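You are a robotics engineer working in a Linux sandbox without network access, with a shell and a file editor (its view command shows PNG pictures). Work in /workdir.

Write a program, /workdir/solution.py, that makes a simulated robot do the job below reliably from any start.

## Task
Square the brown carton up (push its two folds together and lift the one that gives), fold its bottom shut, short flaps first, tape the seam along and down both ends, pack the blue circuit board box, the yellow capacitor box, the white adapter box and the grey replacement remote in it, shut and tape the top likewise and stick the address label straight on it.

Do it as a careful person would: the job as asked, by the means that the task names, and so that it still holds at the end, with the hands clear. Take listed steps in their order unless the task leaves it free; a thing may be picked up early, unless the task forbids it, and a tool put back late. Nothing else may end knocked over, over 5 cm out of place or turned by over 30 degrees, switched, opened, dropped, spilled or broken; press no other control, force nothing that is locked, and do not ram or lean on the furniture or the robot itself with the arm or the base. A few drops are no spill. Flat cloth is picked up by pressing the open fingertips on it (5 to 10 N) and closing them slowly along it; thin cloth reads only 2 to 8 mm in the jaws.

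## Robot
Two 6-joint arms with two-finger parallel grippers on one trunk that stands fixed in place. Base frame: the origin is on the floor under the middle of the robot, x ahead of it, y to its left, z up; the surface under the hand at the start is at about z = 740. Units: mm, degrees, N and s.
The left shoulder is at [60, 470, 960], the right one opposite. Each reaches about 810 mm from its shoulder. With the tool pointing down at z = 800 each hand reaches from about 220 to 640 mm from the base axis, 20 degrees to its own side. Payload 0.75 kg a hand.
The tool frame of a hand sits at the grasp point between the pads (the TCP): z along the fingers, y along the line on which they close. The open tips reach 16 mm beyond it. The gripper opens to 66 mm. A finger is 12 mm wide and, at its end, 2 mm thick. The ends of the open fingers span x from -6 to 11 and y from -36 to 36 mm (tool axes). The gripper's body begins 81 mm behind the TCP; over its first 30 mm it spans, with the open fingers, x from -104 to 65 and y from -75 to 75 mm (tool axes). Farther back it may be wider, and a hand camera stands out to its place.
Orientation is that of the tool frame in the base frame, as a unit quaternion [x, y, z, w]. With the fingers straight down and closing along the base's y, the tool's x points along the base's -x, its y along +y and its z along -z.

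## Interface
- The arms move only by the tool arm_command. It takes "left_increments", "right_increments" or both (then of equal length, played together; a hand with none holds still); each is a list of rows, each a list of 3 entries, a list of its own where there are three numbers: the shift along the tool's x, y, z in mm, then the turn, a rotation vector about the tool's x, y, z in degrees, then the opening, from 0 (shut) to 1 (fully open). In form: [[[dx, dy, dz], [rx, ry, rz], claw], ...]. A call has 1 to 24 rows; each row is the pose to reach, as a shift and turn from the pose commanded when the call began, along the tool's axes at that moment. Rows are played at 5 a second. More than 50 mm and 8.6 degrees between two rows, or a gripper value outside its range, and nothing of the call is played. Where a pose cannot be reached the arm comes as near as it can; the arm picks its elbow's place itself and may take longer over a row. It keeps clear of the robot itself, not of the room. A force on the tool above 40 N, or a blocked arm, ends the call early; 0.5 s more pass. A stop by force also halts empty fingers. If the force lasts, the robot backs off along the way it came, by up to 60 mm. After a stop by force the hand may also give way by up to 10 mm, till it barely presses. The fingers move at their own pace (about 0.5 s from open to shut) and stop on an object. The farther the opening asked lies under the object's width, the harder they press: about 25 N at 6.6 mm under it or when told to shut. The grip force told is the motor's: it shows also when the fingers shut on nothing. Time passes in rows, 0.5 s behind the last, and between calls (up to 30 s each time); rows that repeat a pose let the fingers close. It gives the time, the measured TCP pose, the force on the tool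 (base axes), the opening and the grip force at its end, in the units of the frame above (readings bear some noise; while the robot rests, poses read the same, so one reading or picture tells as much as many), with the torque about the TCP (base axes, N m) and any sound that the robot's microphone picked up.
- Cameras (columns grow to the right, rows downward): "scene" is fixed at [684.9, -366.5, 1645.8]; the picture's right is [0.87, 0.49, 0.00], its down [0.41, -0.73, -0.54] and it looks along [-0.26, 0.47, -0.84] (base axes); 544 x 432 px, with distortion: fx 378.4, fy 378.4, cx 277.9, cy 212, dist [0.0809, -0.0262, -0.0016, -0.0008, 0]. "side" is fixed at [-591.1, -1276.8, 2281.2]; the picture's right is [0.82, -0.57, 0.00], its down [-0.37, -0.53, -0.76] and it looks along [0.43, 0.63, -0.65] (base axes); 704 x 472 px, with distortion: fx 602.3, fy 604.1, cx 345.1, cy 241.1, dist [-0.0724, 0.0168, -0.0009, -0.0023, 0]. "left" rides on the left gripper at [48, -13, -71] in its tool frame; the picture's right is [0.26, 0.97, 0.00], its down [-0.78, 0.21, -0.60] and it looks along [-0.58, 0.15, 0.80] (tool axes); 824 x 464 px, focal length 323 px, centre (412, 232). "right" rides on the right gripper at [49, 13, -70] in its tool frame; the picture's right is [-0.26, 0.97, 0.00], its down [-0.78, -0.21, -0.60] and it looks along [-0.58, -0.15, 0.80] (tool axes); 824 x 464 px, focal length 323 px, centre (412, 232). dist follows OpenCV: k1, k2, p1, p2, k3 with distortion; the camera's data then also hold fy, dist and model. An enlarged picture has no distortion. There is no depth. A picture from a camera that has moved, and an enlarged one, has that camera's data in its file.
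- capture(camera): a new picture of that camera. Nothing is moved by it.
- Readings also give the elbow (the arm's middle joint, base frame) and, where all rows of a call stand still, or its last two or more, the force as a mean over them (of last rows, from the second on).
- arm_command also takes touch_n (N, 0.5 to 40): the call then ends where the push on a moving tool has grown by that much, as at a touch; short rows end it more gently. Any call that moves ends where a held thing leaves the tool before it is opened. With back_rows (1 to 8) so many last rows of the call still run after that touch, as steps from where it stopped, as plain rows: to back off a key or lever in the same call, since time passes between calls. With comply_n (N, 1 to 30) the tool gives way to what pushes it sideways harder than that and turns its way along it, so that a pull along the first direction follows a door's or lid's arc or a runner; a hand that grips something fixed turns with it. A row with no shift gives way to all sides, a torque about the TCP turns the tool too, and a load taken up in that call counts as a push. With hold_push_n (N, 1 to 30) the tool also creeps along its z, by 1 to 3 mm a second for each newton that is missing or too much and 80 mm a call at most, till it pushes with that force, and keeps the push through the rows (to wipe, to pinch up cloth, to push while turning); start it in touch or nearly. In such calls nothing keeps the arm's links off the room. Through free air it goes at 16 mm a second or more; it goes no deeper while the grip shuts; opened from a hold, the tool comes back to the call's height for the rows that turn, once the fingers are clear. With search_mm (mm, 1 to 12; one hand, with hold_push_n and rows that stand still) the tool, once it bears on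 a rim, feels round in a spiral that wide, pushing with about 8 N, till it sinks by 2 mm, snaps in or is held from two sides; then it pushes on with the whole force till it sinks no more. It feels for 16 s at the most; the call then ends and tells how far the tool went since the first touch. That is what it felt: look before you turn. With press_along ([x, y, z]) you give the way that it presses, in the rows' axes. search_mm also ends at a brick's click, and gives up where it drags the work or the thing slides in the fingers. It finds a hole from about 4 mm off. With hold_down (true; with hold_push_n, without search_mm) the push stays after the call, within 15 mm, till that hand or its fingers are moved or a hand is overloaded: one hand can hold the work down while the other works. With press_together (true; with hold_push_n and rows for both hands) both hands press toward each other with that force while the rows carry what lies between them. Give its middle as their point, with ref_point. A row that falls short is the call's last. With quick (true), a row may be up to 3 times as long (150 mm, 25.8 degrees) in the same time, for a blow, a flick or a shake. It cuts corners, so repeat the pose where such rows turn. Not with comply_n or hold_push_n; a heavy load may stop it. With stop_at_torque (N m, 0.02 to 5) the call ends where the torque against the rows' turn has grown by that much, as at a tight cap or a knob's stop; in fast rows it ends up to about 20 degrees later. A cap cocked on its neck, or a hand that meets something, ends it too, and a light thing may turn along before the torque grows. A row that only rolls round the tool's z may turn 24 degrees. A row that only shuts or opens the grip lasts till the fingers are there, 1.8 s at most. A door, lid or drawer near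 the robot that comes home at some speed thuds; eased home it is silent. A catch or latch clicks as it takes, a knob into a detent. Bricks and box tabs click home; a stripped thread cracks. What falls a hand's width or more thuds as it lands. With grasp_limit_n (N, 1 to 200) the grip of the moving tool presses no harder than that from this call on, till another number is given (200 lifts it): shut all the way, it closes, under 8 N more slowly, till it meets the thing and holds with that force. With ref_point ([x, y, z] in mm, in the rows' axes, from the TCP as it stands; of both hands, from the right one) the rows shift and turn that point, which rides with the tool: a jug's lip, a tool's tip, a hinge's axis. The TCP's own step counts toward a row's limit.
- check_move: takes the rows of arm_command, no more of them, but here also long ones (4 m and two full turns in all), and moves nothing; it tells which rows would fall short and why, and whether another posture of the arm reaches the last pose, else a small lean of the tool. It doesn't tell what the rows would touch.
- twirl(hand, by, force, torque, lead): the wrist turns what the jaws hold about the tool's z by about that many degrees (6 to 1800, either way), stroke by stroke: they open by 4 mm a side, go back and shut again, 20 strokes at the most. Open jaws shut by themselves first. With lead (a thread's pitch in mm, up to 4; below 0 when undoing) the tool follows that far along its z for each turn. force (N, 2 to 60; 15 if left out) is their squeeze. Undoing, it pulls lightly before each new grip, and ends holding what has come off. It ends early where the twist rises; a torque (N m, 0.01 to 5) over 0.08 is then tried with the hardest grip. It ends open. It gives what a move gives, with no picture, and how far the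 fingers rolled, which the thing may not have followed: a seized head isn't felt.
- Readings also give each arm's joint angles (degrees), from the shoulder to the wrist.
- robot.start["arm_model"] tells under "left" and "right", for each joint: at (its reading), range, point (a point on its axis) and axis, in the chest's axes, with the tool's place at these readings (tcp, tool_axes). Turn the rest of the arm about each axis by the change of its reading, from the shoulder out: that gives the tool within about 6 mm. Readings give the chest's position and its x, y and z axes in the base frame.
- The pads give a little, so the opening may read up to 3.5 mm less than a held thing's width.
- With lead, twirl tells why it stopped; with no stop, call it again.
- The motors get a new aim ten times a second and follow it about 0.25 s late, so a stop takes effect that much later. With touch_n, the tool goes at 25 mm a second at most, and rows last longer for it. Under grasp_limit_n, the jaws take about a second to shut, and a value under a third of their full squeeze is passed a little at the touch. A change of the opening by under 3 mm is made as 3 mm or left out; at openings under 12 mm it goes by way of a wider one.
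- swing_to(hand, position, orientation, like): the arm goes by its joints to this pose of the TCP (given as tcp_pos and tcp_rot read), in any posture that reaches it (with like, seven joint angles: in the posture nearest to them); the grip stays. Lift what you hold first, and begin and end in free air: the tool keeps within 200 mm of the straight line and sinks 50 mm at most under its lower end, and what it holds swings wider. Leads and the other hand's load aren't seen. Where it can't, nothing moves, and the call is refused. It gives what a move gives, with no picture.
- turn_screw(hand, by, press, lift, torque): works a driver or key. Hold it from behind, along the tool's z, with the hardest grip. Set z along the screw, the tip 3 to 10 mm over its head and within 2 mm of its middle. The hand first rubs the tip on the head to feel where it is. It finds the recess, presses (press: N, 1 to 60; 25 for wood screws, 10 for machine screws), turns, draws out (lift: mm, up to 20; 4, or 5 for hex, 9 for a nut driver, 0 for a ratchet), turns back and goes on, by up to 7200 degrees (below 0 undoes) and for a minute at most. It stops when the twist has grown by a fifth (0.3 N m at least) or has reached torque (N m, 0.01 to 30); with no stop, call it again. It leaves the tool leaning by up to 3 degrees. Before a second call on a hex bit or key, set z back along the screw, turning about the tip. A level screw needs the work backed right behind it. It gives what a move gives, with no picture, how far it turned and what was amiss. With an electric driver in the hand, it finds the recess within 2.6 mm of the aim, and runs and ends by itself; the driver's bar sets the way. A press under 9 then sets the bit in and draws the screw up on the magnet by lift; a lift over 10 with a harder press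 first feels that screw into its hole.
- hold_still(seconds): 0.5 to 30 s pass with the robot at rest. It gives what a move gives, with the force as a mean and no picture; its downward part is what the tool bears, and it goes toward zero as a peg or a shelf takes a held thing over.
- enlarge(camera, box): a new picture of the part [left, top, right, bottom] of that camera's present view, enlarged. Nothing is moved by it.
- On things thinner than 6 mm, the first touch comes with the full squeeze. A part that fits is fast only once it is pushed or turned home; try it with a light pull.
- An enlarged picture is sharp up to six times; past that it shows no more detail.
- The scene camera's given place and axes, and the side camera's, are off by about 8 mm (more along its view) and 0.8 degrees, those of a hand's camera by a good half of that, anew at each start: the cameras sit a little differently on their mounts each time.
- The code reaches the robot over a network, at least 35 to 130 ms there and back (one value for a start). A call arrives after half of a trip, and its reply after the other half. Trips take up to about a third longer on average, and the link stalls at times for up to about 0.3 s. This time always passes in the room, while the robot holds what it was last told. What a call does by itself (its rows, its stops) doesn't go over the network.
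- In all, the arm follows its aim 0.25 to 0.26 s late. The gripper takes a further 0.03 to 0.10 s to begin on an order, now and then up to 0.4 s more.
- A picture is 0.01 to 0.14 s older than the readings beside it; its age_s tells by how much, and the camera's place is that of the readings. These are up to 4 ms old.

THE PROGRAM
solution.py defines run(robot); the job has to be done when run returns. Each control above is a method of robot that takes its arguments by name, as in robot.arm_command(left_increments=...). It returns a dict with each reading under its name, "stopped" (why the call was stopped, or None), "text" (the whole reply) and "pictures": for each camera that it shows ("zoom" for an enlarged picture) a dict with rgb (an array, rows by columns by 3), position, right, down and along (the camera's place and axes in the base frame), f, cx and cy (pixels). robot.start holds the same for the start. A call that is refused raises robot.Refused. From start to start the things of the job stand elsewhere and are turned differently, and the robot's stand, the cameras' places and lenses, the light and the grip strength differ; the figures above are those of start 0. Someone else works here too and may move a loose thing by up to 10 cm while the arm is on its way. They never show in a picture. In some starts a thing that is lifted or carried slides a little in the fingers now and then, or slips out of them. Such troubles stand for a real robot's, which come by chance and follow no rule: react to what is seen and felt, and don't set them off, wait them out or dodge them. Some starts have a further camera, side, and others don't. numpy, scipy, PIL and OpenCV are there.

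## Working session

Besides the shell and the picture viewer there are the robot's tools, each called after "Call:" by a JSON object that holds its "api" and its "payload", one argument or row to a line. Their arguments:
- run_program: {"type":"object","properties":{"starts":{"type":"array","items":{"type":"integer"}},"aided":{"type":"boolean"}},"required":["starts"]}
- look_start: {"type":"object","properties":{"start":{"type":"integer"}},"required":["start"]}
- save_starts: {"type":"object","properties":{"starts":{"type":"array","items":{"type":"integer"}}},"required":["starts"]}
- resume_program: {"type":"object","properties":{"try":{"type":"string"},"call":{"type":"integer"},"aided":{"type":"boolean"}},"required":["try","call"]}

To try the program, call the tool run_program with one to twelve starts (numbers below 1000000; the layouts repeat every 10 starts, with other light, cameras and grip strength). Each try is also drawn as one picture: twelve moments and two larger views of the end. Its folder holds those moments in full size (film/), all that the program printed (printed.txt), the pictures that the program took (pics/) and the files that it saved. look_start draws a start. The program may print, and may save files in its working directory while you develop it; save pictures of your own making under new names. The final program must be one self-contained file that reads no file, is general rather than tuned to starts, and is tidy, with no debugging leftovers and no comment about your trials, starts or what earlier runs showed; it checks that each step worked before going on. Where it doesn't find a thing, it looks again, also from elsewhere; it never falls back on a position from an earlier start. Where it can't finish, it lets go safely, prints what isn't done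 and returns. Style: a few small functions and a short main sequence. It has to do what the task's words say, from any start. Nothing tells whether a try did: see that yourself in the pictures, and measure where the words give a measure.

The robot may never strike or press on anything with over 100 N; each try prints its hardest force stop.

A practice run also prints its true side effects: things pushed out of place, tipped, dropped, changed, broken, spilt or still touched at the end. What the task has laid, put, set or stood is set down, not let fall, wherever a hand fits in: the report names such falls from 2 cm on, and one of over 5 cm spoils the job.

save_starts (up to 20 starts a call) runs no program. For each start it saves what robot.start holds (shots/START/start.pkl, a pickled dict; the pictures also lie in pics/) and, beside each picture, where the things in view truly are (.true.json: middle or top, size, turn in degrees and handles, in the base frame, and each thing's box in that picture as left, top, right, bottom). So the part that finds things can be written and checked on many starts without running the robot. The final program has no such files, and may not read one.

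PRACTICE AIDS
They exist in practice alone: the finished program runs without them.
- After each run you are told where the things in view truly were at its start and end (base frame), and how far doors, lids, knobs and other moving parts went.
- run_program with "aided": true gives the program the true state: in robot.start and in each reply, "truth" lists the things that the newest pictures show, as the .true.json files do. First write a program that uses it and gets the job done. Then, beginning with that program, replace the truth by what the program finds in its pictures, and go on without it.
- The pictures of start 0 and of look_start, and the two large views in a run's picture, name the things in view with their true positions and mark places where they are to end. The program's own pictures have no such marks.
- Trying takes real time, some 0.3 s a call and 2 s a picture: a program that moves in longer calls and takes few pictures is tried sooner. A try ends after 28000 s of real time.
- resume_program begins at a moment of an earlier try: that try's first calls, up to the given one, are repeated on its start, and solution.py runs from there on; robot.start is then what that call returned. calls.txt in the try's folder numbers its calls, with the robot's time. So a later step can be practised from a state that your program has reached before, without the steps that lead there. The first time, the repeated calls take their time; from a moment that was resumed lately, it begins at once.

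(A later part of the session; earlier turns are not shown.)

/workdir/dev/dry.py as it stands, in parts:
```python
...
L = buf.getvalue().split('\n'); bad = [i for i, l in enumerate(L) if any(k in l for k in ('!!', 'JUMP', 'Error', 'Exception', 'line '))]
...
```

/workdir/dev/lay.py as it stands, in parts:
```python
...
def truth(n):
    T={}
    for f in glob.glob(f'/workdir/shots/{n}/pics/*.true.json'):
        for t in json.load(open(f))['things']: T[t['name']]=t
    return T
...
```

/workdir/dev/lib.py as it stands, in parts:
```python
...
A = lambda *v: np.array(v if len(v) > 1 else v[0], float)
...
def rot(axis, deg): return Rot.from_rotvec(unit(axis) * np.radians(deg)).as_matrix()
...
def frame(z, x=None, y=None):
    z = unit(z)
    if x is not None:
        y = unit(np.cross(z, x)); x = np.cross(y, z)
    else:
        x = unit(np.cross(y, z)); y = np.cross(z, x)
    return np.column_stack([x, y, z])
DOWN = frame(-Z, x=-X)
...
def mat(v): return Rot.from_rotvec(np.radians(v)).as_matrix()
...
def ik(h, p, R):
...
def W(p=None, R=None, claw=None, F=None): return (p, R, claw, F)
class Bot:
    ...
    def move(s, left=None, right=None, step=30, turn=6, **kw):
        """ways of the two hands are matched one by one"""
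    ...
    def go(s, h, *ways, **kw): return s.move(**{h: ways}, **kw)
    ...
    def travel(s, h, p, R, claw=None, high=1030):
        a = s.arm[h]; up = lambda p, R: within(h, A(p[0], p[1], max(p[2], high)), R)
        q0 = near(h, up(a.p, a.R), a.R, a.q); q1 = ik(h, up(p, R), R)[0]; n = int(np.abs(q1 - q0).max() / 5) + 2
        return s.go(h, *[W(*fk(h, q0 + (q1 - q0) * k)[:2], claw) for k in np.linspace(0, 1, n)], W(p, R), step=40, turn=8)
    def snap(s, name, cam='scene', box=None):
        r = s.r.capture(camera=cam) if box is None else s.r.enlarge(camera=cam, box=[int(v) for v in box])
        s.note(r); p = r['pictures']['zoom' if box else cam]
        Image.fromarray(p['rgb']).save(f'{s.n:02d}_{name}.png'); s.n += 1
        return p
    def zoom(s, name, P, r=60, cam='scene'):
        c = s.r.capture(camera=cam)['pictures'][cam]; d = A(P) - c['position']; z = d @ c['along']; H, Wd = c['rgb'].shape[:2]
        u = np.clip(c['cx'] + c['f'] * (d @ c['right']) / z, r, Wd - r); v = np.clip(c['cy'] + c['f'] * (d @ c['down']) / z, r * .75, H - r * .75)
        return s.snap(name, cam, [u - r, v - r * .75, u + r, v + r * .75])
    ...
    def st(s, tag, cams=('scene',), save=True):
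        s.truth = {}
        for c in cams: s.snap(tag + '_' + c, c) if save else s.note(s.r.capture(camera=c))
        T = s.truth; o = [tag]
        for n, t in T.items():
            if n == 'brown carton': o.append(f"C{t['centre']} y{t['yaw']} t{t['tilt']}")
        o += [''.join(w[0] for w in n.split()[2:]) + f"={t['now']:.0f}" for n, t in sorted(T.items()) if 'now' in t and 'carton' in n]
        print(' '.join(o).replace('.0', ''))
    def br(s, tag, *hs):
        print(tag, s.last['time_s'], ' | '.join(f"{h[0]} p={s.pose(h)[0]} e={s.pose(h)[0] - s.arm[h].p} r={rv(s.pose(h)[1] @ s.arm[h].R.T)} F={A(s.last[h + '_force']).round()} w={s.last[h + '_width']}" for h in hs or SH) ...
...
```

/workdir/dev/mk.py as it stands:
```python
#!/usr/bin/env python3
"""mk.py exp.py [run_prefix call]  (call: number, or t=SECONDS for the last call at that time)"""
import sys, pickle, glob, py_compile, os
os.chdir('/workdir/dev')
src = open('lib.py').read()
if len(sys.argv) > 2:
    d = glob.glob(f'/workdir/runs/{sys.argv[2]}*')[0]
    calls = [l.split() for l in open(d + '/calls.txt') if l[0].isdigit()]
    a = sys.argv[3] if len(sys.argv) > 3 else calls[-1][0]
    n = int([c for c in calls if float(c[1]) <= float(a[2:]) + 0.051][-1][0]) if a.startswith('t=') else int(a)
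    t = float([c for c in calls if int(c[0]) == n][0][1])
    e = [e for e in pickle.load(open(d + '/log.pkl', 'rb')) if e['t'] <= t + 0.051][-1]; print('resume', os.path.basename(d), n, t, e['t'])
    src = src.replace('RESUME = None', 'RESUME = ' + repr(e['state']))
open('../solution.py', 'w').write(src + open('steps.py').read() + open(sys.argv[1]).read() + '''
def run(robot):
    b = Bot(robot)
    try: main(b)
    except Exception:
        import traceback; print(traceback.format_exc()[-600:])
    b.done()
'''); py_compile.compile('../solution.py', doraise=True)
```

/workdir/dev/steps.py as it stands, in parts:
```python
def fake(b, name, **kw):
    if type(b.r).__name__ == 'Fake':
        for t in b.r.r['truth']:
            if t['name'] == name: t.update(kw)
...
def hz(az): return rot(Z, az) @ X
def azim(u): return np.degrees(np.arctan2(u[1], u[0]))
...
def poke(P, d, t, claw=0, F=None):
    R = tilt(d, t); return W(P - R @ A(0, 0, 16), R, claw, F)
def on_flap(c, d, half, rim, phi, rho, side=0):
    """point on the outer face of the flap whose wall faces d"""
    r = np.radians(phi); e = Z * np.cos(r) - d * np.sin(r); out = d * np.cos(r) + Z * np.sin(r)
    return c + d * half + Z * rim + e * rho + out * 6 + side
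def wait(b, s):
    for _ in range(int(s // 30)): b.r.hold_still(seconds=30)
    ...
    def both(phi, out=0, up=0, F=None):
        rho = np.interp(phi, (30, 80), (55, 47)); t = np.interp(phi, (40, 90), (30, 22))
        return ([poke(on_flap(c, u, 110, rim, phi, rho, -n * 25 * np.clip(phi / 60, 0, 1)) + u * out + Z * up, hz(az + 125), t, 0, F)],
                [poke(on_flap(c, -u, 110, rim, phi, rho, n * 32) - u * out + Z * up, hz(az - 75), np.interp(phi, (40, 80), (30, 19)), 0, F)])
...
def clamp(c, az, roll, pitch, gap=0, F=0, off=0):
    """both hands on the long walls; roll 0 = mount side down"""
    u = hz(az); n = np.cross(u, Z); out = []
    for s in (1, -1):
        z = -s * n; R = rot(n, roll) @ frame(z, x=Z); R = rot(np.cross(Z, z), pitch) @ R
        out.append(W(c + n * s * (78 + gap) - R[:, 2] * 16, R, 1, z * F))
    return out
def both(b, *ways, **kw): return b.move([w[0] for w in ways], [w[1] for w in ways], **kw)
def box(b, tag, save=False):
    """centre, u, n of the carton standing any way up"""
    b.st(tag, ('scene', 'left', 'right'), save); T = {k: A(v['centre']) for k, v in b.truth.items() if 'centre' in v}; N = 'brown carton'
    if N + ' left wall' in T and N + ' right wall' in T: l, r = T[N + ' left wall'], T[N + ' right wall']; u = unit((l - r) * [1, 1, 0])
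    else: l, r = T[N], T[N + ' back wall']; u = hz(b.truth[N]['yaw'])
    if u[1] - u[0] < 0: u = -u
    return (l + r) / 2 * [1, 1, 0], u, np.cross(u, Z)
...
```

```bash
cd /workdir/dev; cat >> steps.py <<'E'
def thing(b, name):
    b.st('t', ('scene', 'left', 'right'), False); return b.truth[name]
def pack(b, h, name, P, xdir, lean=None, floor=748, depth=15):
    t = thing(b, name); L, w, H = t['size']; p = A(t['centre']); p[2] = 740 + H - depth + 16
    R = min((frame(-Z, x=hz(t['yaw'] + k)) for k in (0, 180)), key=lambda R: abs(ik(h, p, R)[0][5]))
    b.travel(h, p + Z * 70, R, 1); b.go(h, W(p), step=15); b.go(h, W(claw=0)); b.go(h, W(p + Z * 60), step=15); b.br('got', h)
    R = frame(-Z, x=xdir); dz = 0
    if lean is not None: R = mat(lean) @ R; r = np.radians(np.linalg.norm(lean)); dz = w / 2 * np.sin(r) + (H - depth) * (np.cos(r) - 1)
    q = P + Z * (floor + H - depth + dz) - R[:, 2] * 16
    b.travel(h, q - R[:, 2] * 130, R, high=1000); b.go(h, W(q - R[:, 2] * 25), step=20); b.go(h, W(q - Z * 2), step=5); b.br('down', h); print(thing(b, name)); b.snap(name.split()[0], h)
    b.go(h, W(claw=(w + 7) / 66)); b.go(h, W(q - R[:, 2] * 130), step=15); print(thing(b, name))
E
cat > e10.py <<'E'
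def main(b):
    fake(b, 'brown carton left wall', centre=[518, -33, 793]); fake(b, 'brown carton right wall', centre=[299, 11, 793])
    c, u, n = box(b, 'c'); az = azim(u); c1, az1 = A(395, 20, 0), 158; H = Z * 800
    l, r = clamp(c + H, az, -180, 15, 70); b.travel('left', l[0] + n * 30 + Z * 30, l[1], 1); b.travel('right', r[0] - n * 10 + Z * 30, r[1], 1)
    both(b, clamp(c + H, az, -180, 15, 50), clamp(c + H, az, -180, 15, 12)); both(b, clamp(c + H, az, -180, 15, 0, 10), step=4); b.br('sq')
    both(b, clamp(c1 + H, az1, -180, 15, 0, 10), step=8, turn=3); both(b, clamp(c1 + H, az1, -180, 15, 15), step=5); both(b, clamp(c1 + H + Z * 20, az1, -180, 15, 90))
    b.travel('right', A(330, -330, 1000), DOWN)
    fake(b, 'brown carton left wall', centre=c1 - hz(az1) * 112); fake(b, 'brown carton right wall', centre=c1 + hz(az1) * 112)
    c, u, n = box(b, 'c', True); print(c, azim(u))
    pack(b, 'left', 'blue circuit board box', c, n)
    pack(b, 'left', 'yellow capacitor box', c - u * 66, n, -n * 20)
    pack(b, 'left', 'white adapter box', c + u * 66, n, n * 20)
    b.travel('left', A(330, 300, 1000), DOWN)
    pack(b, 'right', 'grey replacement remote', c, u, u * -10, 781, 13); b.travel('right', A(330, -330, 1000), DOWN); b.zoom('packed', c + Z * 800, 70)
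E
./mk.py e10.py 047; ./dry.py
```

```text
resume 047_start3 377 576.9 576.8
  !! call 7 right to [363.5 -56.4 829.2] reach 355 j5min 61 margin 1 q [  45.   39.  123.  154.   61. -174.]
  !! call 8 right to [358.5 -77.5 822.7] reach 334 j5min 63 margin 1 q [  43.   38.  127.  153.   64. -174.]
JUMP right [  43.5   40.6  126.9  153.4   63.7 -174.2] [ 41.4  38.3 132.1 -28.2 -66.4   4.7]
  !! call 10 right to [ 406.3 -321.9 1014.9] reach 377 j5min 1 margin 33 q [ 29. -10. 114. -15.  53.  32.]
  !! call 18 left to [396.5  16.5 914.6] reach 580 j5min 87 margin 23 q [ 53.  47.  45.  -0.  87. -59.]
  !! call 19 left to [395.5  17.9 805.7] reach 575 j5min 72 margin 18 q [ 53.  52.  55.  -0.  72. -59.]
  !! call 22 left to [396.4  16.6 935.9] reach 580 j5min 71 margin 19 q [ 53.  45.  45.  -0.  88. -59.]
  File "<string>", line 411, in run
  File "<string>", line 405, in main
  File "<string>", line 392, in pack
  File "<string>", line 130, in travel
  File "<string>", line 115, in go
  File "<string>", line 95, in move
  File "<string>", line 64, in order
Exception: UNREACHABLE left [366.   43.3 934. ] z=[-0.3  0.1 -0.9] []
dry done 38 calls 45.6 s
```

```bash
cd /workdir/dev; python3 - <<'E'
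s=open('steps.py').read()
s=s.replace("R = rot(n, roll) @ frame(z, x=Z); R = rot(np.cross(Z, z), pitch) @ R","R = rot(n, roll + (20 if s < 0 else 0)) @ frame(z, x=Z) @ rot(Y, -pitch * np.sign(np.cos(np.radians(roll))))")
s=s.replace("b.travel(h, q - R[:, 2] * 130, R, high=1000); b.go(h, W(q - R[:, 2] * 25), step=20)","top = q - R[:, 2] * 50 + Z * 100; b.travel(h, top, R, high=1000); b.go(h, W(q - R[:, 2] * 50), W(q - R[:, 2] * 20), step=20)")
s=s.replace("b.go(h, W(q - R[:, 2] * 130), step=15)","b.go(h, W(q - R[:, 2] * 50), W(top), step=15)")
s+='''def carry(b, c1, az1):
    c, u, n = box(b, 'c'); az = azim(u); H = Z * 800
    l, r = clamp(c + H, az, -180, 15, 70); b.travel('left', l[0] + Z * 30, l[1], 1); b.travel('right', r[0] + Z * 30, r[1], 1)
    both(b, clamp(c + H, az, -180, 15, 50), clamp(c + H, az, -180, 15, 12)); both(b, clamp(c + H, az, -180, 15, 0, 10), step=4); b.br('sq')
    both(b, clamp(c1 + H, az1, -180, 15, 0, 10), step=8, turn=3); both(b, clamp(c1 + H, az1, -180, 15, 15), step=5); both(b, clamp(c1 + H + Z * 20, az1, -180, 15, 80))
    fake(b, 'brown carton left wall', centre=c1 - hz(az1) * 112); fake(b, 'brown carton right wall', centre=c1 + hz(az1) * 112)
    b.travel('right', A(330, -330, 1000), DOWN); b.travel('left', A(330, 330, 1000), DOWN)
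    c, u, n = box(b, 'c', True); print(c, azim(u)); return c, u, n
'''
open('steps.py','w').write(s)
E
cat > e10.py <<'E'
def main(b):
    fake(b, 'brown carton left wall', centre=[518, -33, 793]); fake(b, 'brown carton right wall', centre=[299, 11, 793])
    c, u, n = carry(b, A(400, 70, 0), 162)
    pack(b, 'left', 'blue circuit board box', c, n)
    pack(b, 'left', 'yellow capacitor box', c - u * 66, n, -n * 20)
    pack(b, 'left', 'white adapter box', c + u * 66, n, n * 20)
    c, u, n = carry(b, A(415, -45, 0), 155)
    pack(b, 'right', 'grey replacement remote', c, u, None, 781, 13); b.travel('right', A(330, -330, 1000), DOWN); b.zoom('packed', c + Z * 800, 70)
E
./mk.py e10.py 047; ./dry.py
```

```text
resume 047_start3 377 576.9 576.8
  !! call 49 left to [441.4  23.  814.5] reach 552 j5min 78 margin 6 q [  30.   64.   60.   80.   79. -124.]
  !! call 50 left to [464.4  53.  818.4] reach 551 j5min 79 margin 6 q [  26.   63.   61.   79.   80. -125.]
  !! call 60 right to [415.1 -43.5 962.3] reach 587 j5min 59 margin 26 q [50. 44. 40. -0. 95. 75.]
  !! call 61 right to [415.4 -43.1 828.4] reach 580 j5min 73 margin 21 q [50. 49. 58. -0. 73. 75.]
  !! call 64 right to [415.1 -43.5 963.2] reach 587 j5min 72 margin 23 q [50. 44. 40. -0. 95. 75.]
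  !! call 65 right to [ 330.8 -331.   999.8] reach 577 j5min 77 margin 29 q [ 27.  -9. 112.  -0.  77.  27.]
dry done 65 calls 99.0 s
```

```bash
cd /workdir/dev; sed -i 's/c, u, None, 781, 13/c, u, u * 8, 781, 13/' e10.py; ./mk.py e10.py 047; ./dry.py
```

```text
resume 047_start3 377 576.9 576.8
  !! call 49 left to [441.4  23.  814.5] reach 552 j5min 78 margin 6 q [  30.   64.   60.   80.   79. -124.]
  !! call 50 left to [464.4  53.  818.4] reach 551 j5min 79 margin 6 q [  26.   63.   61.   79.   80. -125.]
  File "<string>", line 413, in run
  File "<string>", line 409, in main
  File "<string>", line 392, in pack
  File "<string>", line 130, in travel
  File "<string>", line 115, in go
  File "<string>", line 95, in move
  File "<string>", line 64, in order
Exception: UNREACHABLE right [418.9 -36.7 955.2] z=[-0.1 -0.1 -1. ] []
dry done 59 calls 84.6 s
```

```bash
cd /workdir/dev; sed -i 's/c, u, u \* 8, 781, 13/c, u, u * -8, 781, 13/' e10.py; ./mk.py e10.py 047; ./dry.py
```

```text
resume 047_start3 377 576.9 576.8
  !! call 49 left to [441.4  23.  814.5] reach 552 j5min 78 margin 6 q [  30.   64.   60.   80.   79. -124.]
  !! call 50 left to [464.4  53.  818.4] reach 551 j5min 79 margin 6 q [  26.   63.   61.   79.   80. -125.]
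dry done 65 calls 98.8 s
```

Call:
{"api": "resume_program", "payload": {
  "try": "047_start3",
  "call": 377,
  "aided": true
}}

```text
start 3: the program ran to its end; ended at 736 s after 97 calls; force stops 0; side effects: so gun is still touched; picture: runs/048_start3/film.png
truly, at the start (base frame, mm): brown carton middle [421.0, 206.0, 742.0], turned -83.0 degrees; blue circuit board box middle [353.0, 543.0, 753.0], turned 30.0 degrees; brown carton inside top [376.0, 201.0, 818.0], turned -83.0 degrees; yellow capacitor box middle [340.0, 414.0, 755.0], turned -103.0 degrees; white adapter box middle [496.0, 416.0, 757.0], turned -49.0 degrees; grey replacement remote middle [451.0, -303.0, 749.0], turned -15.0 degrees; address label middle [614.0, 496.0, 815.0], turned -73.0 degrees; brown carton back bottom flap middle [350.0, 47.0, 751.0], turned to 0.0 degrees (shut 90.0, open 0.0); brown carton back wall middle [438.0, 58.0, 751.0], turned to 178.0 degrees (shut 90.0, open 0.0); brown carton right wall middle [442.0, 23.0, 744.0], turned to 2.0 degrees (shut 90.0, open 0.0); brown carton front bottom flap middle [332.0, 196.0, 742.0], turned to 0.0 degrees (shut 90.0, open 0.0); brown carton left bottom flap middle [332.0, 231.0, 748.0], turned to 0.0 degrees (shut 90.0, open 0.0); red tape gun middle [466.0, -152.0, 769.0], turned 0.0 degrees; brown carton back top flap middle [526.0, 68.0, 751.0], turned to 0.0 degrees (shut 90.0, open 0.0); brown carton left wall middle [417.0, 241.0, 748.0], turned to 2.0 degrees (shut 90.0, open 0.0); brown carton front top flap middle [509.0, 217.0, 742.0], turned to 0.0 degrees (shut 90.0, open 0.0)
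truly, at the end (base frame, mm): brown carton middle [386.0, -120.0, 792.0], turned 157.0 degrees; blue circuit board box middle [412.0, -49.0, 757.0], turned -113.0 degrees; brown carton inside top [417.0, -50.0, 748.0], turned 157.0 degrees; yellow capacitor box middle [478.0, -78.0, 762.0], turned 70.0 degrees; white adapter box middle [352.0, -24.0, 764.0], turned -113.0 degrees; grey replacement remote middle [451.0, -303.0, 749.0], turned -15.0 degrees; address label middle [614.0, 496.0, 815.0], turned -73.0 degrees; brown carton front top flap middle [376.0, -145.0, 871.0], turned to -43.2 degrees (shut 90.0, open 0.0); red screen brush middle [318.0, -478.0, 785.0], turned -90.0 degrees; green polish jar middle [322.0, -538.0, 769.0], turned -90.0 degrees; brown carton back top flap middle [454.0, 47.0, 870.0], turned to -45.8 degrees (shut 90.0, open 0.0); brown carton left top flap middle [534.0, -100.0, 873.0], turned to -29.3 degrees (shut 90.0, open 0.0); screen care caddy middle [502.0, -465.0, 755.0], turned -90.0 degrees; brown carton right top flap middle [293.0, 2.0, 872.0], turned to -31.1 degrees (shut 90.0, open 0.0); brown carton front bottom flap middle [401.0, -85.0, 742.0], turned to 89.7 degrees (shut 90.0, open 0.0); brown carton left wall middle [517.0, -93.0, 793.0], turned to 88.1 degrees (shut 90.0, open 0.0)
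truly, parts that move: brown carton back bottom flap turns from 90 (shut) to 0 (open) degrees: 0 at the start, 0 to 90.1 on the way, 89.9 at the end; brown carton back wall turns from 90 (shut) to 0 (open) degrees: 178 at the start, 91.9 to 178 on the way, 91.9 at the end; brown carton right wall turns from 90 (shut) to 0 (open) degrees: 2 at the start, 2 to 88.1 on the way, 88.1 at the end; brown carton front bottom flap turns from 90 (shut) to 0 (open) degrees: 0 at the start, 0 to 89.7 on the way, 89.7 at the end; brown carton left bottom flap turns from 90 (shut) to 0 (open) degrees: 0 at the start, 0 to 89.8 on the way, 89.7 at the end; brown carton back top flap turns from 90 (shut) to 0 (open) degrees: 0 at the start, -92.5 to 1 on the way, -45.8 at the end; brown carton left wall turns from 90 (shut) to 0 (open) degrees: 2 at the start, 2 to 88.1 on the way, 88.1 at the end; brown carton front top flap turns from 90 (shut) to 0 (open) degrees: 0 at the start, -88.1 to 0.5 on the way, -43.2 at the end
0, 26.0], 'yaw': -108.0, 'tilt': 0, 'foot_top_z': [744.0, 770.0]}
t C[382, -9, 793] y163 t90 bbf=90 btf=-46 bw=92 fbf=90 ftf=-43 ltf=-29 lw=88 rtf=-31 rw=88
got 657.5 l p=[339.6 415.4 830.9] e=[-0.4  1.4 -0.1] r=[0.2 0.1 0.2] F=[-1.  0. -6.] w=48.6
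down 669.5 l p=[460.   46.7 789.9] e=[ 0.1 -1.1  6.2] r=[-0.5 -0.2 -0.3] F=[-9.  9.  7.] w=48.3
t C[382, -10, 792] y163 t90 bbf=90 btf=-46 bw=92 fbf=90 ftf=-43 lbf=90 ltf=-29 lw=88 rbf=90
{'name': 'yellow capacitor box', 'centre': [465.0, 43.0, 770.0], 'size': [85.0, 50.0, 30.0], 'yaw': 77.0, 'tilt': 21, 'foot_top_z': [747.0, 794.0]}
t C[382, -9, 793] y163 t90 bbf=90 btf=-46 bw=92 fbf=90 ftf=-43 lbf=90 ltf=-29 lw=88 rtf=-31
{'name': 'yellow capacitor box', 'centre': [469.0, 42.0, 763.0], 'size': [85.0, 50.0, 30.0], 'yaw': 76.0, 'tilt': 0, 'foot_top_z': [747.0, 778.0]}
t C[382, -9, 793] y163 t90 bbf=90 btf=-46 bw=92 fbf=90 ftf=-43 lbf=90 ltf=-29 lw=88 rtf=-31
got 684.4 l p=[493.8 416.5 830.5] e=[-2.2  0.5 -4.5] r=[-0.1  0.7  0.3] F=[-2. -0. -6.] w=51.9
down 693.1 l p=[346.   82.5 789.8] e=[ 1.9 -0.7  2. ] r=[ 0.1 -0.2 -0.1] F=[ 5. -4. 10.] w=51.9
t C[382, -10, 793] y163 t90 bbf=90 btf=-46 bw=92 fbf=90 ftf=-43 lbf=90 rbf=90 rtf=-31 rw=88
{'name': 'white adapter box', 'centre': [338.0, 82.0, 772.0], 'size': [90.0, 52.0, 34.0], 'yaw': -108.0, 'tilt': 20, 'foot_top_z': [747.0, 797.0]}
t C[382, -10, 792] y163 t90 bbf=90 btf=-46 bw=92 fbf=90 ftf=-43 ltf=-29 rbf=90 rtf=-31 rw=88
{'name': 'white adapter box', 'centre': [337.0, 82.0, 765.0], 'size': [90.0, 52.0, 34.0], 'yaw': -106.0, 'tilt': 0, 'foot_top_z': [747.0, 782.0]}
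c C[382, -10, 792] y163 t90 bbf=90 btf=-46 bw=92 fbf=90 ftf=-43 ltf=-29 rbf=90 rtf=-31 rw=88
sq 713.3 l p=[427.  150.7 807.7] e=[-2.3 -2.7  3.6] r=[ 0.3 -0.4 -0.7] F=[ 8. 10. -1.] w=66.0 | r p=[373.7 -23.4 809.7] e=[-2.3  2.4  5.8] r=[ 0.5 -0.3  0.1] F=[-12. -18.   9.] w=66.0
c C[386, -120, 792] y157 t90 btf=-46 fbf=90 ftf=-43 ltf=-29 lw=88 rtf=-31
Traceback (most recent call last):
  File "solution.py", line 413, in run
    try: main(b)
         ~~~~^^^
  File "solution.py", line 408, in main
    c, u, n = carry(b, A(415, -45, 0), 155)
              ~~~~~^^^^^^^^^^^^^^^^^^^^^^^^
  File "solution.py", line 401, in carry
    c, u, n = box(b, 'c', True); print(c, azim(u)); return c, u, n
              ~~~^^^^^^^^^^^^^^
  File "solution.py", line 369, in box
    else: l, r = T[N], T[N + ' back wall']; u = hz(b.truth[N]['yaw'])
                       ~^^^^^^^^^^^^^^^^^^
KeyError: 'brown carton back wall'
```

```bash
cd /workdir/dev
cat > e10.py <<'E'
def main(b):
    c, u = A(417, -50, 0), hz(157); n = np.cross(u, Z); az = 157; rim = 842
    pack(b, 'right', 'grey replacement remote', c, u, u * -8, 781, 13); b.travel('right', A(330, -330, 1000), DOWN); b.zoom('packed', c + Z * 800, 70)
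    def at(phi, out=0, up=0, F=None):
        rho = np.interp(phi, (-30, 30, 80), (60, 55, 47)); t = np.interp(phi, (40, 90), (30, 22))
        return (poke(on_flap(c, u, 110, rim, phi, rho, -n * 25 * np.clip(phi / 60, 0, 1)) + u * out + Z * up, hz(az + np.interp(phi, (0, 60), (150, 125))), t, 0, F),
                poke(on_flap(c, -u, 110, rim, phi, rho, n * 32 * np.clip(phi / 60, 0, 1)) - u * out + Z * up, hz(az - 75), np.interp(phi, (40, 80), (30, 19)), 0, F))
    l, r = at(-30, 30, 50); b.travel('left', *l[:3]); b.travel('right', *r[:3]); both(b, at(-30, 30), step=15); b.st('a')
    both(b, *[at(p) for p in np.linspace(-30, 40, 8)], step=10); b.st('b')
    for hold in (0, 30, 60, 90):
        both(b, *[at(p, F=-Z * 8) for p in np.linspace(50, 130, 9)]); b.br('p'); b.st('p', ('scene', 'left', 'right'), hold == 0); wait(b, hold)
        both(b, at(100, 0, 5), at(70, 0, 10), at(45, 0, 15)); b.st(f'r{hold}', ('scene', 'left', 'right'), False)
E
./mk.py e10.py 048; ./dry.py
```

```text
resume 048_start3 474 735.8 735.3
  !! call 12 right to [ 580.2 -126.2  966.8] reach 585 j5min 75 margin 24 q [ 26.  46.  41.  26.  75. -59.]
  !! call 13 right to [ 578.8 -127.   912. ] reach 581 j5min 67 margin 23 q [ 26.  47.  50.  27.  67. -63.]
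dry done 22 calls 48.8 s
```

Call:
{"api": "resume_program", "payload": {
  "try": "048_start3",
  "call": 474,
  "aided": true
}}

```text
start 3: the program ran to its end; ended at 976 s after 66 calls; force stops 0; side effects: so gun is still touched; picture: runs/049_start3/film.png
truly, at the start (base frame, mm): brown carton middle [421.0, 206.0, 742.0], turned -83.0 degrees; blue circuit board box middle [353.0, 543.0, 753.0], turned 30.0 degrees; brown carton inside top [376.0, 201.0, 818.0], turned -83.0 degrees; yellow capacitor box middle [340.0, 414.0, 755.0], turned -103.0 degrees; white adapter box middle [496.0, 416.0, 757.0], turned -49.0 degrees; grey replacement remote middle [451.0, -303.0, 749.0], turned -15.0 degrees; address label middle [614.0, 496.0, 815.0], turned -73.0 degrees; brown carton back bottom flap middle [350.0, 47.0, 751.0], turned to 0.0 degrees (shut 90.0, open 0.0); brown carton back wall middle [438.0, 58.0, 751.0], turned to 178.0 degrees (shut 90.0, open 0.0); brown carton right wall middle [442.0, 23.0, 744.0], turned to 2.0 degrees (shut 90.0, open 0.0); brown carton front bottom flap middle [332.0, 196.0, 742.0], turned to 0.0 degrees (shut 90.0, open 0.0); brown carton left bottom flap middle [332.0, 231.0, 748.0], turned to 0.0 degrees (shut 90.0, open 0.0); red tape gun middle [466.0, -152.0, 769.0], turned 0.0 degrees; brown carton back top flap middle [526.0, 68.0, 751.0], turned to 0.0 degrees (shut 90.0, open 0.0); brown carton left wall middle [417.0, 241.0, 748.0], turned to 2.0 degrees (shut 90.0, open 0.0); brown carton front top flap middle [509.0, 217.0, 742.0], turned to 0.0 degrees (shut 90.0, open 0.0)
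truly, at the end (base frame, mm): brown carton middle [390.0, -116.0, 792.0], turned 158.0 degrees; blue circuit board box middle [415.0, -45.0, 756.0], turned -112.0 degrees; brown carton inside top [418.0, -45.0, 748.0], turned 158.0 degrees; yellow capacitor box middle [477.0, -69.0, 762.0], turned 71.0 degrees; white adapter box middle [351.0, -21.0, 764.0], turned -111.0 degrees; grey replacement remote middle [415.0, -40.0, 789.0], turned -20.0 degrees; address label middle [614.0, 496.0, 815.0], turned -73.0 degrees; brown carton right top flap middle [347.0, -16.0, 851.0], turned to 72.1 degrees (shut 90.0, open 0.0); brown carton left top flap middle [487.0, -72.0, 850.0], turned to 73.9 degrees (shut 90.0, open 0.0); brown carton front top flap middle [380.0, -140.0, 871.0], turned to -42.9 degrees (shut 90.0, open 0.0); brown carton right wall middle [313.0, -3.0, 792.0], turned to 88.8 degrees (shut 90.0, open 0.0); brown carton left wall middle [521.0, -85.0, 792.0], turned to 88.8 degrees (shut 90.0, open 0.0); brown carton back top flap middle [454.0, 53.0, 870.0], turned to -45.5 degrees (shut 90.0, open 0.0); brown carton back wall middle [444.0, 28.0, 792.0], turned to 91.2 degrees (shut 90.0, open 0.0); brown carton right bottom flap middle [349.0, -16.0, 745.0], turned to 89.7 degrees (shut 90.0, open 0.0); brown carton left bottom flap middle [485.0, -72.0, 745.0], turned to 89.7 degrees (shut 90.0, open 0.0)
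truly, parts that move: brown carton back bottom flap turns from 90 (shut) to 0 (open) degrees: 0 at the start, 0 to 90.1 on the way, 89.9 at the end; brown carton back wall turns from 90 (shut) to 0 (open) degrees: 178 at the start, 91.2 to 178 on the way, 91.2 at the end; brown carton right wall turns from 90 (shut) to 0 (open) degrees: 2 at the start, 2 to 88.8 on the way, 88.8 at the end; brown carton front bottom flap turns from 90 (shut) to 0 (open) degrees: 0 at the start, 0 to 90 on the way, 90 at the end; brown carton left bottom flap turns from 90 (shut) to 0 (open) degrees: 0 at the start, 0 to 89.8 on the way, 89.7 at the end; brown carton back top flap turns from 90 (shut) to 0 (open) degrees: 0 at the start, -46.1 to 0 on the way, -45.5 at the end; brown carton left wall turns from 90 (shut) to 0 (open) degrees: 2 at the start, 2 to 88.8 on the way, 88.8 at the end; brown carton front top flap turns from 90 (shut) to 0 (open) degrees: 0 at the start, -45.6 to 0 on the way, -42.9 at the end
t C[387, -121, 792] y157 t90 btf=-46 fbf=90 ftf=-43 ltf=-29 lw=88 rtf=-31
got 743.5 r p=[ 448.8 -304.5  817.5] e=[-2.2 -1.5 -4.5] r=[-0.1  0.2 -0.1] F=[-1. -1. -6.] w=42.3
down 750.5 r p=[415.9 -52.  805.2] e=[-0.2  0.   1.5] r=[ 0.4 -0.2 -0.1] F=[-1.  0.  2.] w=42.3
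t C[387, -121, 792] y157 t90 bbf=90 btf=-46 bw=92 fbf=90 ftf=-43 lbf=90 lw=88 rbf=90 rtf=-31 rw=88
{'name': 'grey replacement remote', 'centre': [414.0, -45.0, 798.0], 'size': [150.0, 42.0, 19.0], 'yaw': -23.0, 'tilt': 9, 'foot_top_z': [782.0, 813.0]}
t C[387, -120, 793] y157 t90 bbf=90 btf=-46 bw=92 fbf=90 ftf=-43 ltf=-29 lw=88 rbf=90 rtf=-31 rw=88
{'name': 'grey replacement remote', 'centre': [414.0, -45.0, 789.0], 'size': [150.0, 42.0, 19.0], 'yaw': -22.0, 'tilt': 2, 'foot_top_z': [777.0, 802.0]}
a C[387, -120, 793] y157 t90 btf=-46 bw=92 ftf=-43 lbf=90 ltf=-29 lw=88 rbf=90 rtf=-31 rw=88
b C[390, -120, 792] y158 t90 btf=-46 bw=92 ftf=-43 lbf=90 ltf=22 lw=88 rbf=90 rtf=33 rw=88
p 775.8 l p=[348.5 -39.3 833. ] e=[7.1 0.4 1.8] r=[-0.3 -0.9  0.3] F=[ 9. -7. 12.] w=0.0 | r p=[489.6 -56.1 826.8] e=[-3.7 -3.  -4.7] r=[-0.4  0.8  0.2] F=[-15. -12.   9.] w=0.0
p C[390, -119, 793] y158 t90 btf=-46 bw=92 ftf=-43 lbf=90 ltf=123 lw=88 rbf=90 rtf=120 rw=88
r0 C[390, -119, 793] y158 t90 btf=-46 bw=92 ftf=-43 lbf=90 ltf=65 lw=88 rbf=90 rtf=64 rw=88
p 781.0 l p=[347.9 -39.2 833.4] e=[6.5 0.5 2.2] r=[-0.4 -0.6  0.3] F=[10. -9. 13.] w=0.0 | r p=[489.1 -55.8 826.6] e=[-4.2 -2.7 -4.9] r=[-0.7  0.6 -0.1] F=[-12. -11.   8.] w=0.0
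p C[390, -119, 793] y158 t90 btf=-46 bw=92 ftf=-43 lbf=90 ltf=123 lw=88 rbf=90 rtf=120 rw=88
r30 C[390, -119, 792] y158 t90 btf=-46 bw=92 fbf=90 ftf=-43 lbf=90 ltf=74 lw=88 rbf=90 rtf=72 rw=88
p 816.3 l p=[347.6 -39.7 833.5] e=[6.2 0.  2.3] r=[-0.3 -0.6  0.4] F=[ 8. -7. 11.] w=0.0 | r p=[487.6 -55.7 825.6] e=[-5.7 -2.6 -5.9] r=[-0.8  0.9  0. ] F=[-16. -12.   7.] w=0.0
p C[390, -119, 792] y158 t90 btf=-46 bw=92 fbf=90 ftf=-43 lbf=90 ltf=123 lw=88 rbf=90 rtf=120 rw=88
r60 C[390, -118, 792] y158 t90 btf=-46 bw=92 ftf=-43 lbf=90 ltf=74 lw=88 rbf=90 rtf=72 rw=88
p 882.0 l p=[348.8 -39.  832.5] e=[7.4 0.7 1.3] r=[-0.4 -0.8  0.5] F=[ 11. -10.  14.] w=0.0 | r p=[488.4 -56.3 826.2] e=[-4.9 -3.2 -5.3] r=[-0.6  0.8 -0. ] F=[-11.  -8.   8.] w=0.0
p C[390, -118, 792] y158 t90 bw=92 fbf=90 ftf=-43 lbf=90 ltf=123 lw=88 rbf=90 rtf=120 rw=88
r90 C[390, -116, 792] y158 t90 btf=-46 bw=91 ftf=-43 lbf=90 ltf=74 lw=89 rbf=90 rtf=72 rw=89
```

```bash
cd /workdir/dev
cat > e10.py <<'E'
def main(b):
    c, u = A(417, -45, 0), hz(158); n = np.cross(u, Z); az = 158; rim = 842
    b.move([W(b.L.p + Z * 100), W(b.L.p + A(0, 100, 130))], [W(b.R.p + Z * 70), W(b.R.p + A(-80, -120, 110))])
    def wedge(z, claw): return poke(c - n * 5 + Z * (rim + z) + n * z * 0.3, -n, 25, claw)
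    def long(s, phi, out=0, up=0, F=None):
        rho = np.interp(phi, (-45, 40, 80), (58, 55, 45))
        return poke(on_flap(c, n * s, 75, rim + 4, phi, rho, u * 0) + n * s * out + Z * up, hz(az + 125) if s > 0 else hz(az - 55), np.interp(phi, (-45, 30, 90), (55, 50, 45 if s < 0 else 38)), 0, F)
    b.travel('right', *long(-1, -45, 35, 30)[:3]); b.travel('left', *wedge(60, 0.6)[:3]); b.go('left', wedge(12, 0.6), step=10); b.go('left', W(claw=1)); b.br('in'); b.st('in')
    b.go('left', wedge(-20, 1), step=4); b.br('down'); b.st('down', ('scene', 'left'))
    b.go('right', long(-1, -45, 25), *[long(-1, p) for p in np.linspace(-45, 50, 10)], step=10); b.br('l50'); b.st('l50', ('scene', 'left'))
    b.go('left', W(claw=0.3)); b.go('left', wedge(90, 0.3), step=15); b.st('out')
    b.go('right', *[long(-1, p, F=-Z * 12) for p in (60, 70, 80, 90)], step=10); b.st('l90', save=False)
    b.go('left', W(b.L.p + n * 120 + Z * 30, claw=0), long(1, -45, 35, 50), long(1, -45, 25))
    b.go('left', *[long(1, p, F=-Z * 12 * max(0, np.sin(np.radians(p)))) for p in np.linspace(-45, 90, 14)], step=10); b.br('both'); b.st('both', ('scene', 'left', 'right'))
    b.r.hold_still(seconds=30); both(b, (long(1, 60, 0, 10), long(-1, 60, 0, 10)), (long(1, 30, 50, 60), long(-1, 30, 50, 60))); b.st('rel', ('scene', 'left', 'right'))
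E
./mk.py e10.py 049; ./dry.py
```

```text
resume 049_start3 540 976.0 975.8
  !! call 3 left to [426.5 -27.3 927.8] reach 593 j5min 57 margin 18 q [ 46.  52.  35.  23.  81. -67.]
  !! call 4 left to [418.4 -42.3 876. ] reach 591 j5min 75 margin 14 q [ 48.  56.  39.  23.  75. -68.]
  !! call 5 left to [418.4 -42.3 876. ] reach 589 j5min 75 margin 14 q [ 48.  56.  39.  23.  75. -68.]
  !! call 6 left to [416.9 -53.5 848.4] reach 590 j5min 71 margin 11 q [ 49.  59.  38.  24.  71. -69.]
  !! call 8 left to [416.9 -53.5 848.4] reach 590 j5min 71 margin 11 q [ 49.  59.  38.  24.  71. -69.]
  !! call 9 left to [429.8 -17.6 980.5] reach 597 j5min 73 margin 15 q [ 46.  49.  31.  23.  86. -66.]
  !! call 11 left to [468.4 101.6 896.2] reach 589 j5min 38 margin 25 q [  29.   27.  101.   81.   38. -111.]
dry done 13 calls 21.4 s
```

```bash
cd /workdir/dev; cat > e10.py <<'E'
def main(b):
    c, u = A(417, -45, 0), hz(158); n = np.cross(u, Z); az = 158; rim = 842
    b.move([W(b.L.p + Z * 100), W(b.L.p + A(0, 100, 130))], [W(b.R.p + Z * 70), W(b.R.p + A(-80, -120, 110))])
    def wedge(z, claw): return poke(c + n * 5 + Z * (rim + z) - n * z * 0.3, n, 25, claw)
    def long(s, phi, out=0, up=0, F=None):
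        rho = np.interp(phi, (-45, 40, 80), (58, 55, 45))
        return poke(on_flap(c, n * s, 75, rim + 4, phi, rho, u * 0) + n * s * out + Z * up, hz(az + 115) if s > 0 else hz(az - 55), np.interp(phi, (-45, 30, 90), (55, 50, 45)), 0, F)
    b.travel('left', *long(1, -45, 35, 30)[:3]); b.travel('right', *wedge(60, 0.6)[:3]); b.go('right', wedge(12, 0.6), step=10); b.go('right', W(claw=1)); b.br('in'); b.st('in')
    b.go('right', wedge(-20, 1), step=4); b.br('down'); b.st('down', ('scene', 'right'))
    b.go('left', long(1, -45, 25), *[long(1, p) for p in np.linspace(-45, 50, 10)], step=10); b.br('l50'); b.st('l50', ('scene', 'right'))
    b.go('right', W(claw=0.3)); b.go('right', wedge(90, 0.3), step=15); b.st('out')
    b.go('left', *[long(1, p, F=-Z * 12) for p in (60, 70, 80, 90)], step=10); b.st('l90', save=False)
    b.go('right', W(b.R.p - n * 120 + Z * 30, claw=0), long(-1, -45, 35, 50), long(-1, -45, 25))
    b.go('right', *[long(-1, p, F=-Z * 12 * max(0, np.sin(np.radians(p)))) for p in np.linspace(-45, 90, 14)], step=10); b.br('both'); b.st('both', ('scene', 'left', 'right'))
    b.r.hold_still(seconds=30); both(b, (long(1, 60, 0, 10), long(-1, 60, 0, 10)), (long(1, 30, 50, 60), long(-1, 30, 50, 60))); b.st('rel', ('scene', 'left', 'right'))
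E
./mk.py e10.py 049; ./dry.py
```

```text
resume 049_start3 540 976.0 975.8

dry done 13 calls 26.8 s
```

Call:
{"api": "resume_program", "payload": {
  "try": "049_start3",
  "call": 540,
  "aided": true
}}

```text
start 3: the program ran to its end; ended at 1046 s after 27 calls; force stops 0; side effects: so gun is still touched; picture: runs/050_start3/film.png
truly, at the start (base frame, mm): brown carton middle [421.0, 206.0, 742.0], turned -83.0 degrees; blue circuit board box middle [353.0, 543.0, 753.0], turned 30.0 degrees; brown carton inside top [376.0, 201.0, 818.0], turned -83.0 degrees; yellow capacitor box middle [340.0, 414.0, 755.0], turned -103.0 degrees; white adapter box middle [496.0, 416.0, 757.0], turned -49.0 degrees; grey replacement remote middle [451.0, -303.0, 749.0], turned -15.0 degrees; address label middle [614.0, 496.0, 815.0], turned -73.0 degrees; brown carton back bottom flap middle [350.0, 47.0, 751.0], turned to 0.0 degrees (shut 90.0, open 0.0); brown carton back wall middle [438.0, 58.0, 751.0], turned to 178.0 degrees (shut 90.0, open 0.0); brown carton right wall middle [442.0, 23.0, 744.0], turned to 2.0 degrees (shut 90.0, open 0.0); brown carton front bottom flap middle [332.0, 196.0, 742.0], turned to 0.0 degrees (shut 90.0, open 0.0); brown carton left bottom flap middle [332.0, 231.0, 748.0], turned to 0.0 degrees (shut 90.0, open 0.0); red tape gun middle [466.0, -152.0, 769.0], turned 0.0 degrees; brown carton back top flap middle [526.0, 68.0, 751.0], turned to 0.0 degrees (shut 90.0, open 0.0); brown carton left wall middle [417.0, 241.0, 748.0], turned to 2.0 degrees (shut 90.0, open 0.0); brown carton front top flap middle [509.0, 217.0, 742.0], turned to 0.0 degrees (shut 90.0, open 0.0)
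truly, at the end (base frame, mm): brown carton middle [395.0, -113.0, 792.0], turned 159.0 degrees; blue circuit board box middle [420.0, -42.0, 757.0], turned -112.0 degrees; brown carton inside top [423.0, -42.0, 748.0], turned 159.0 degrees; yellow capacitor box middle [482.0, -66.0, 762.0], turned 71.0 degrees; white adapter box middle [356.0, -19.0, 764.0], turned -111.0 degrees; grey replacement remote middle [421.0, -37.0, 789.0], turned -20.0 degrees; address label middle [614.0, 496.0, 815.0], turned -73.0 degrees; brown carton back top flap middle [438.0, 3.0, 867.0], turned to 51.9 degrees (shut 90.0, open 0.0); brown carton front top flap middle [406.0, -85.0, 866.0], turned to 52.9 degrees (shut 90.0, open 0.0); brown carton back wall middle [449.0, 31.0, 792.0], turned to 91.1 degrees (shut 90.0, open 0.0); brown carton right top flap middle [354.0, -14.0, 841.0], turned to 87.9 degrees (shut 90.0, open 0.0); brown carton left top flap middle [490.0, -69.0, 840.0], turned to 87.9 degrees (shut 90.0, open 0.0); brown carton right wall middle [318.0, 0.0, 792.0], turned to 88.9 degrees (shut 90.0, open 0.0); brown carton back bottom flap middle [435.0, -5.0, 742.0], turned to 90.0 degrees (shut 90.0, open 0.0); brown carton left wall middle [526.0, -82.0, 792.0], turned to 88.9 degrees (shut 90.0, open 0.0); brown carton front bottom flap middle [409.0, -78.0, 742.0], turned to 90.0 degrees (shut 90.0, open 0.0)
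truly, parts that move: brown carton back bottom flap turns from 90 (shut) to 0 (open) degrees: 0 at the start, 0 to 90 on the way, 90 at the end; brown carton back wall turns from 90 (shut) to 0 (open) degrees: 178 at the start, 91.1 to 178 on the way, 91.1 at the end; brown carton right wall turns from 90 (shut) to 0 (open) degrees: 2 at the start, 2 to 88.9 on the way, 88.9 at the end; brown carton front bottom flap turns from 90 (shut) to 0 (open) degrees: 0 at the start, 0 to 90 on the way, 90 at the end; brown carton left bottom flap turns from 90 (shut) to 0 (open) degrees: 0 at the start, 0 to 89.7 on the way, 89.7 at the end; brown carton back top flap turns from 90 (shut) to 0 (open) degrees: 0 at the start, -45.8 to 90.3 on the way, 51.9 at the end; brown carton left wall turns from 90 (shut) to 0 (open) degrees: 2 at the start, 2 to 88.9 on the way, 88.9 at the end; brown carton front top flap turns from 90 (shut) to 0 (open) degrees: 0 at the start, -43.3 to 90.3 on the way, 52.9 at the end
in 988.1 l p=[473.  112.9 920.2] e=[-1.5  0.9 -1.7] r=[ 0.3 -0.2  0.3] F=[-0.  0.  1.] w=0.0 | r p=[413.2 -49.  869.8] e=[-1.8  1.   1.3] r=[ 0.4 -0.3  0.2] F=[-4. -5.  2.] w=66.0
in C[390, -116, 792] y158 t90 bbf=90 btf=-46 bw=91 fbf=90 ftf=-43 ltf=74 lw=89 rtf=72 rw=89
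down 990.8 l p=[473.  112.9 919.4] e=[-1.5  0.9 -2.5] r=[ 0.4 -0.1  0.3] F=[-1. -0.  2.] w=0.0 | r p=[418.2 -43.  838.1] e=[-0.4 -1.9  1.6] r=[ 0.3 -0.2 -0.1] F=[-7. -8.  2.] w=59.4
down C[394, -112, 792] y159 t90 bbf=90 btf=-46 bw=91 fbf=90 ftf=-43 lbf=90 ltf=95 lw=89 rtf=92
l50 996.7 l p=[434.    5.4 900.2] e=[3.2 2.6 5.2] r=[-0.3 -0.6  0.4] F=[-7. 10.  3.] w=0.0 | r p=[418.3 -42.1 835.9] e=[-0.3 -1.  -0.6] r=[ 0.2 -0.1  0. ] F=[-5. -9.  1.] w=59.7
l50 C[395, -111, 792] y159 t90 bbf=90 btf=43 bw=91 fbf=90 ftf=-43 lbf=90 ltf=95 lw=89 rtf=92
out C[395, -112, 792] y159 t90 bbf=90 btf=44 bw=91 ftf=-43 ltf=85 lw=89 rbf=90 rtf=88 rw=89
l90 C[395, -112, 792] y159 t90 bbf=90 btf=90 bw=91 fbf=90 ftf=-43 ltf=90 rbf=90 rtf=90 rw=89
both 1011.6 l p=[428.2  -1.6 860.4] e=[ 0.6  4.3 -2.9] r=[0.5 0.  0.2] F=[-6. 10. 15.] w=0.0 | r p=[406.  -84.6 858.7] e=[-2.3 -0.8 -4.6] r=[-0.4  0.1 -0.1] F=[-4. -1.  9.] w=0.0
both C[395, -112, 792] y159 t90 bbf=90 btf=90 bw=91 fbf=90 ftf=84 ltf=90 lw=89 rtf=90 rw=89
rel C[395, -113, 792] y159 t90 bbf=90 btf=52 bw=91 fbf=90 ftf=53 ltf=88 lw=89 rtf=88 rw=89
```

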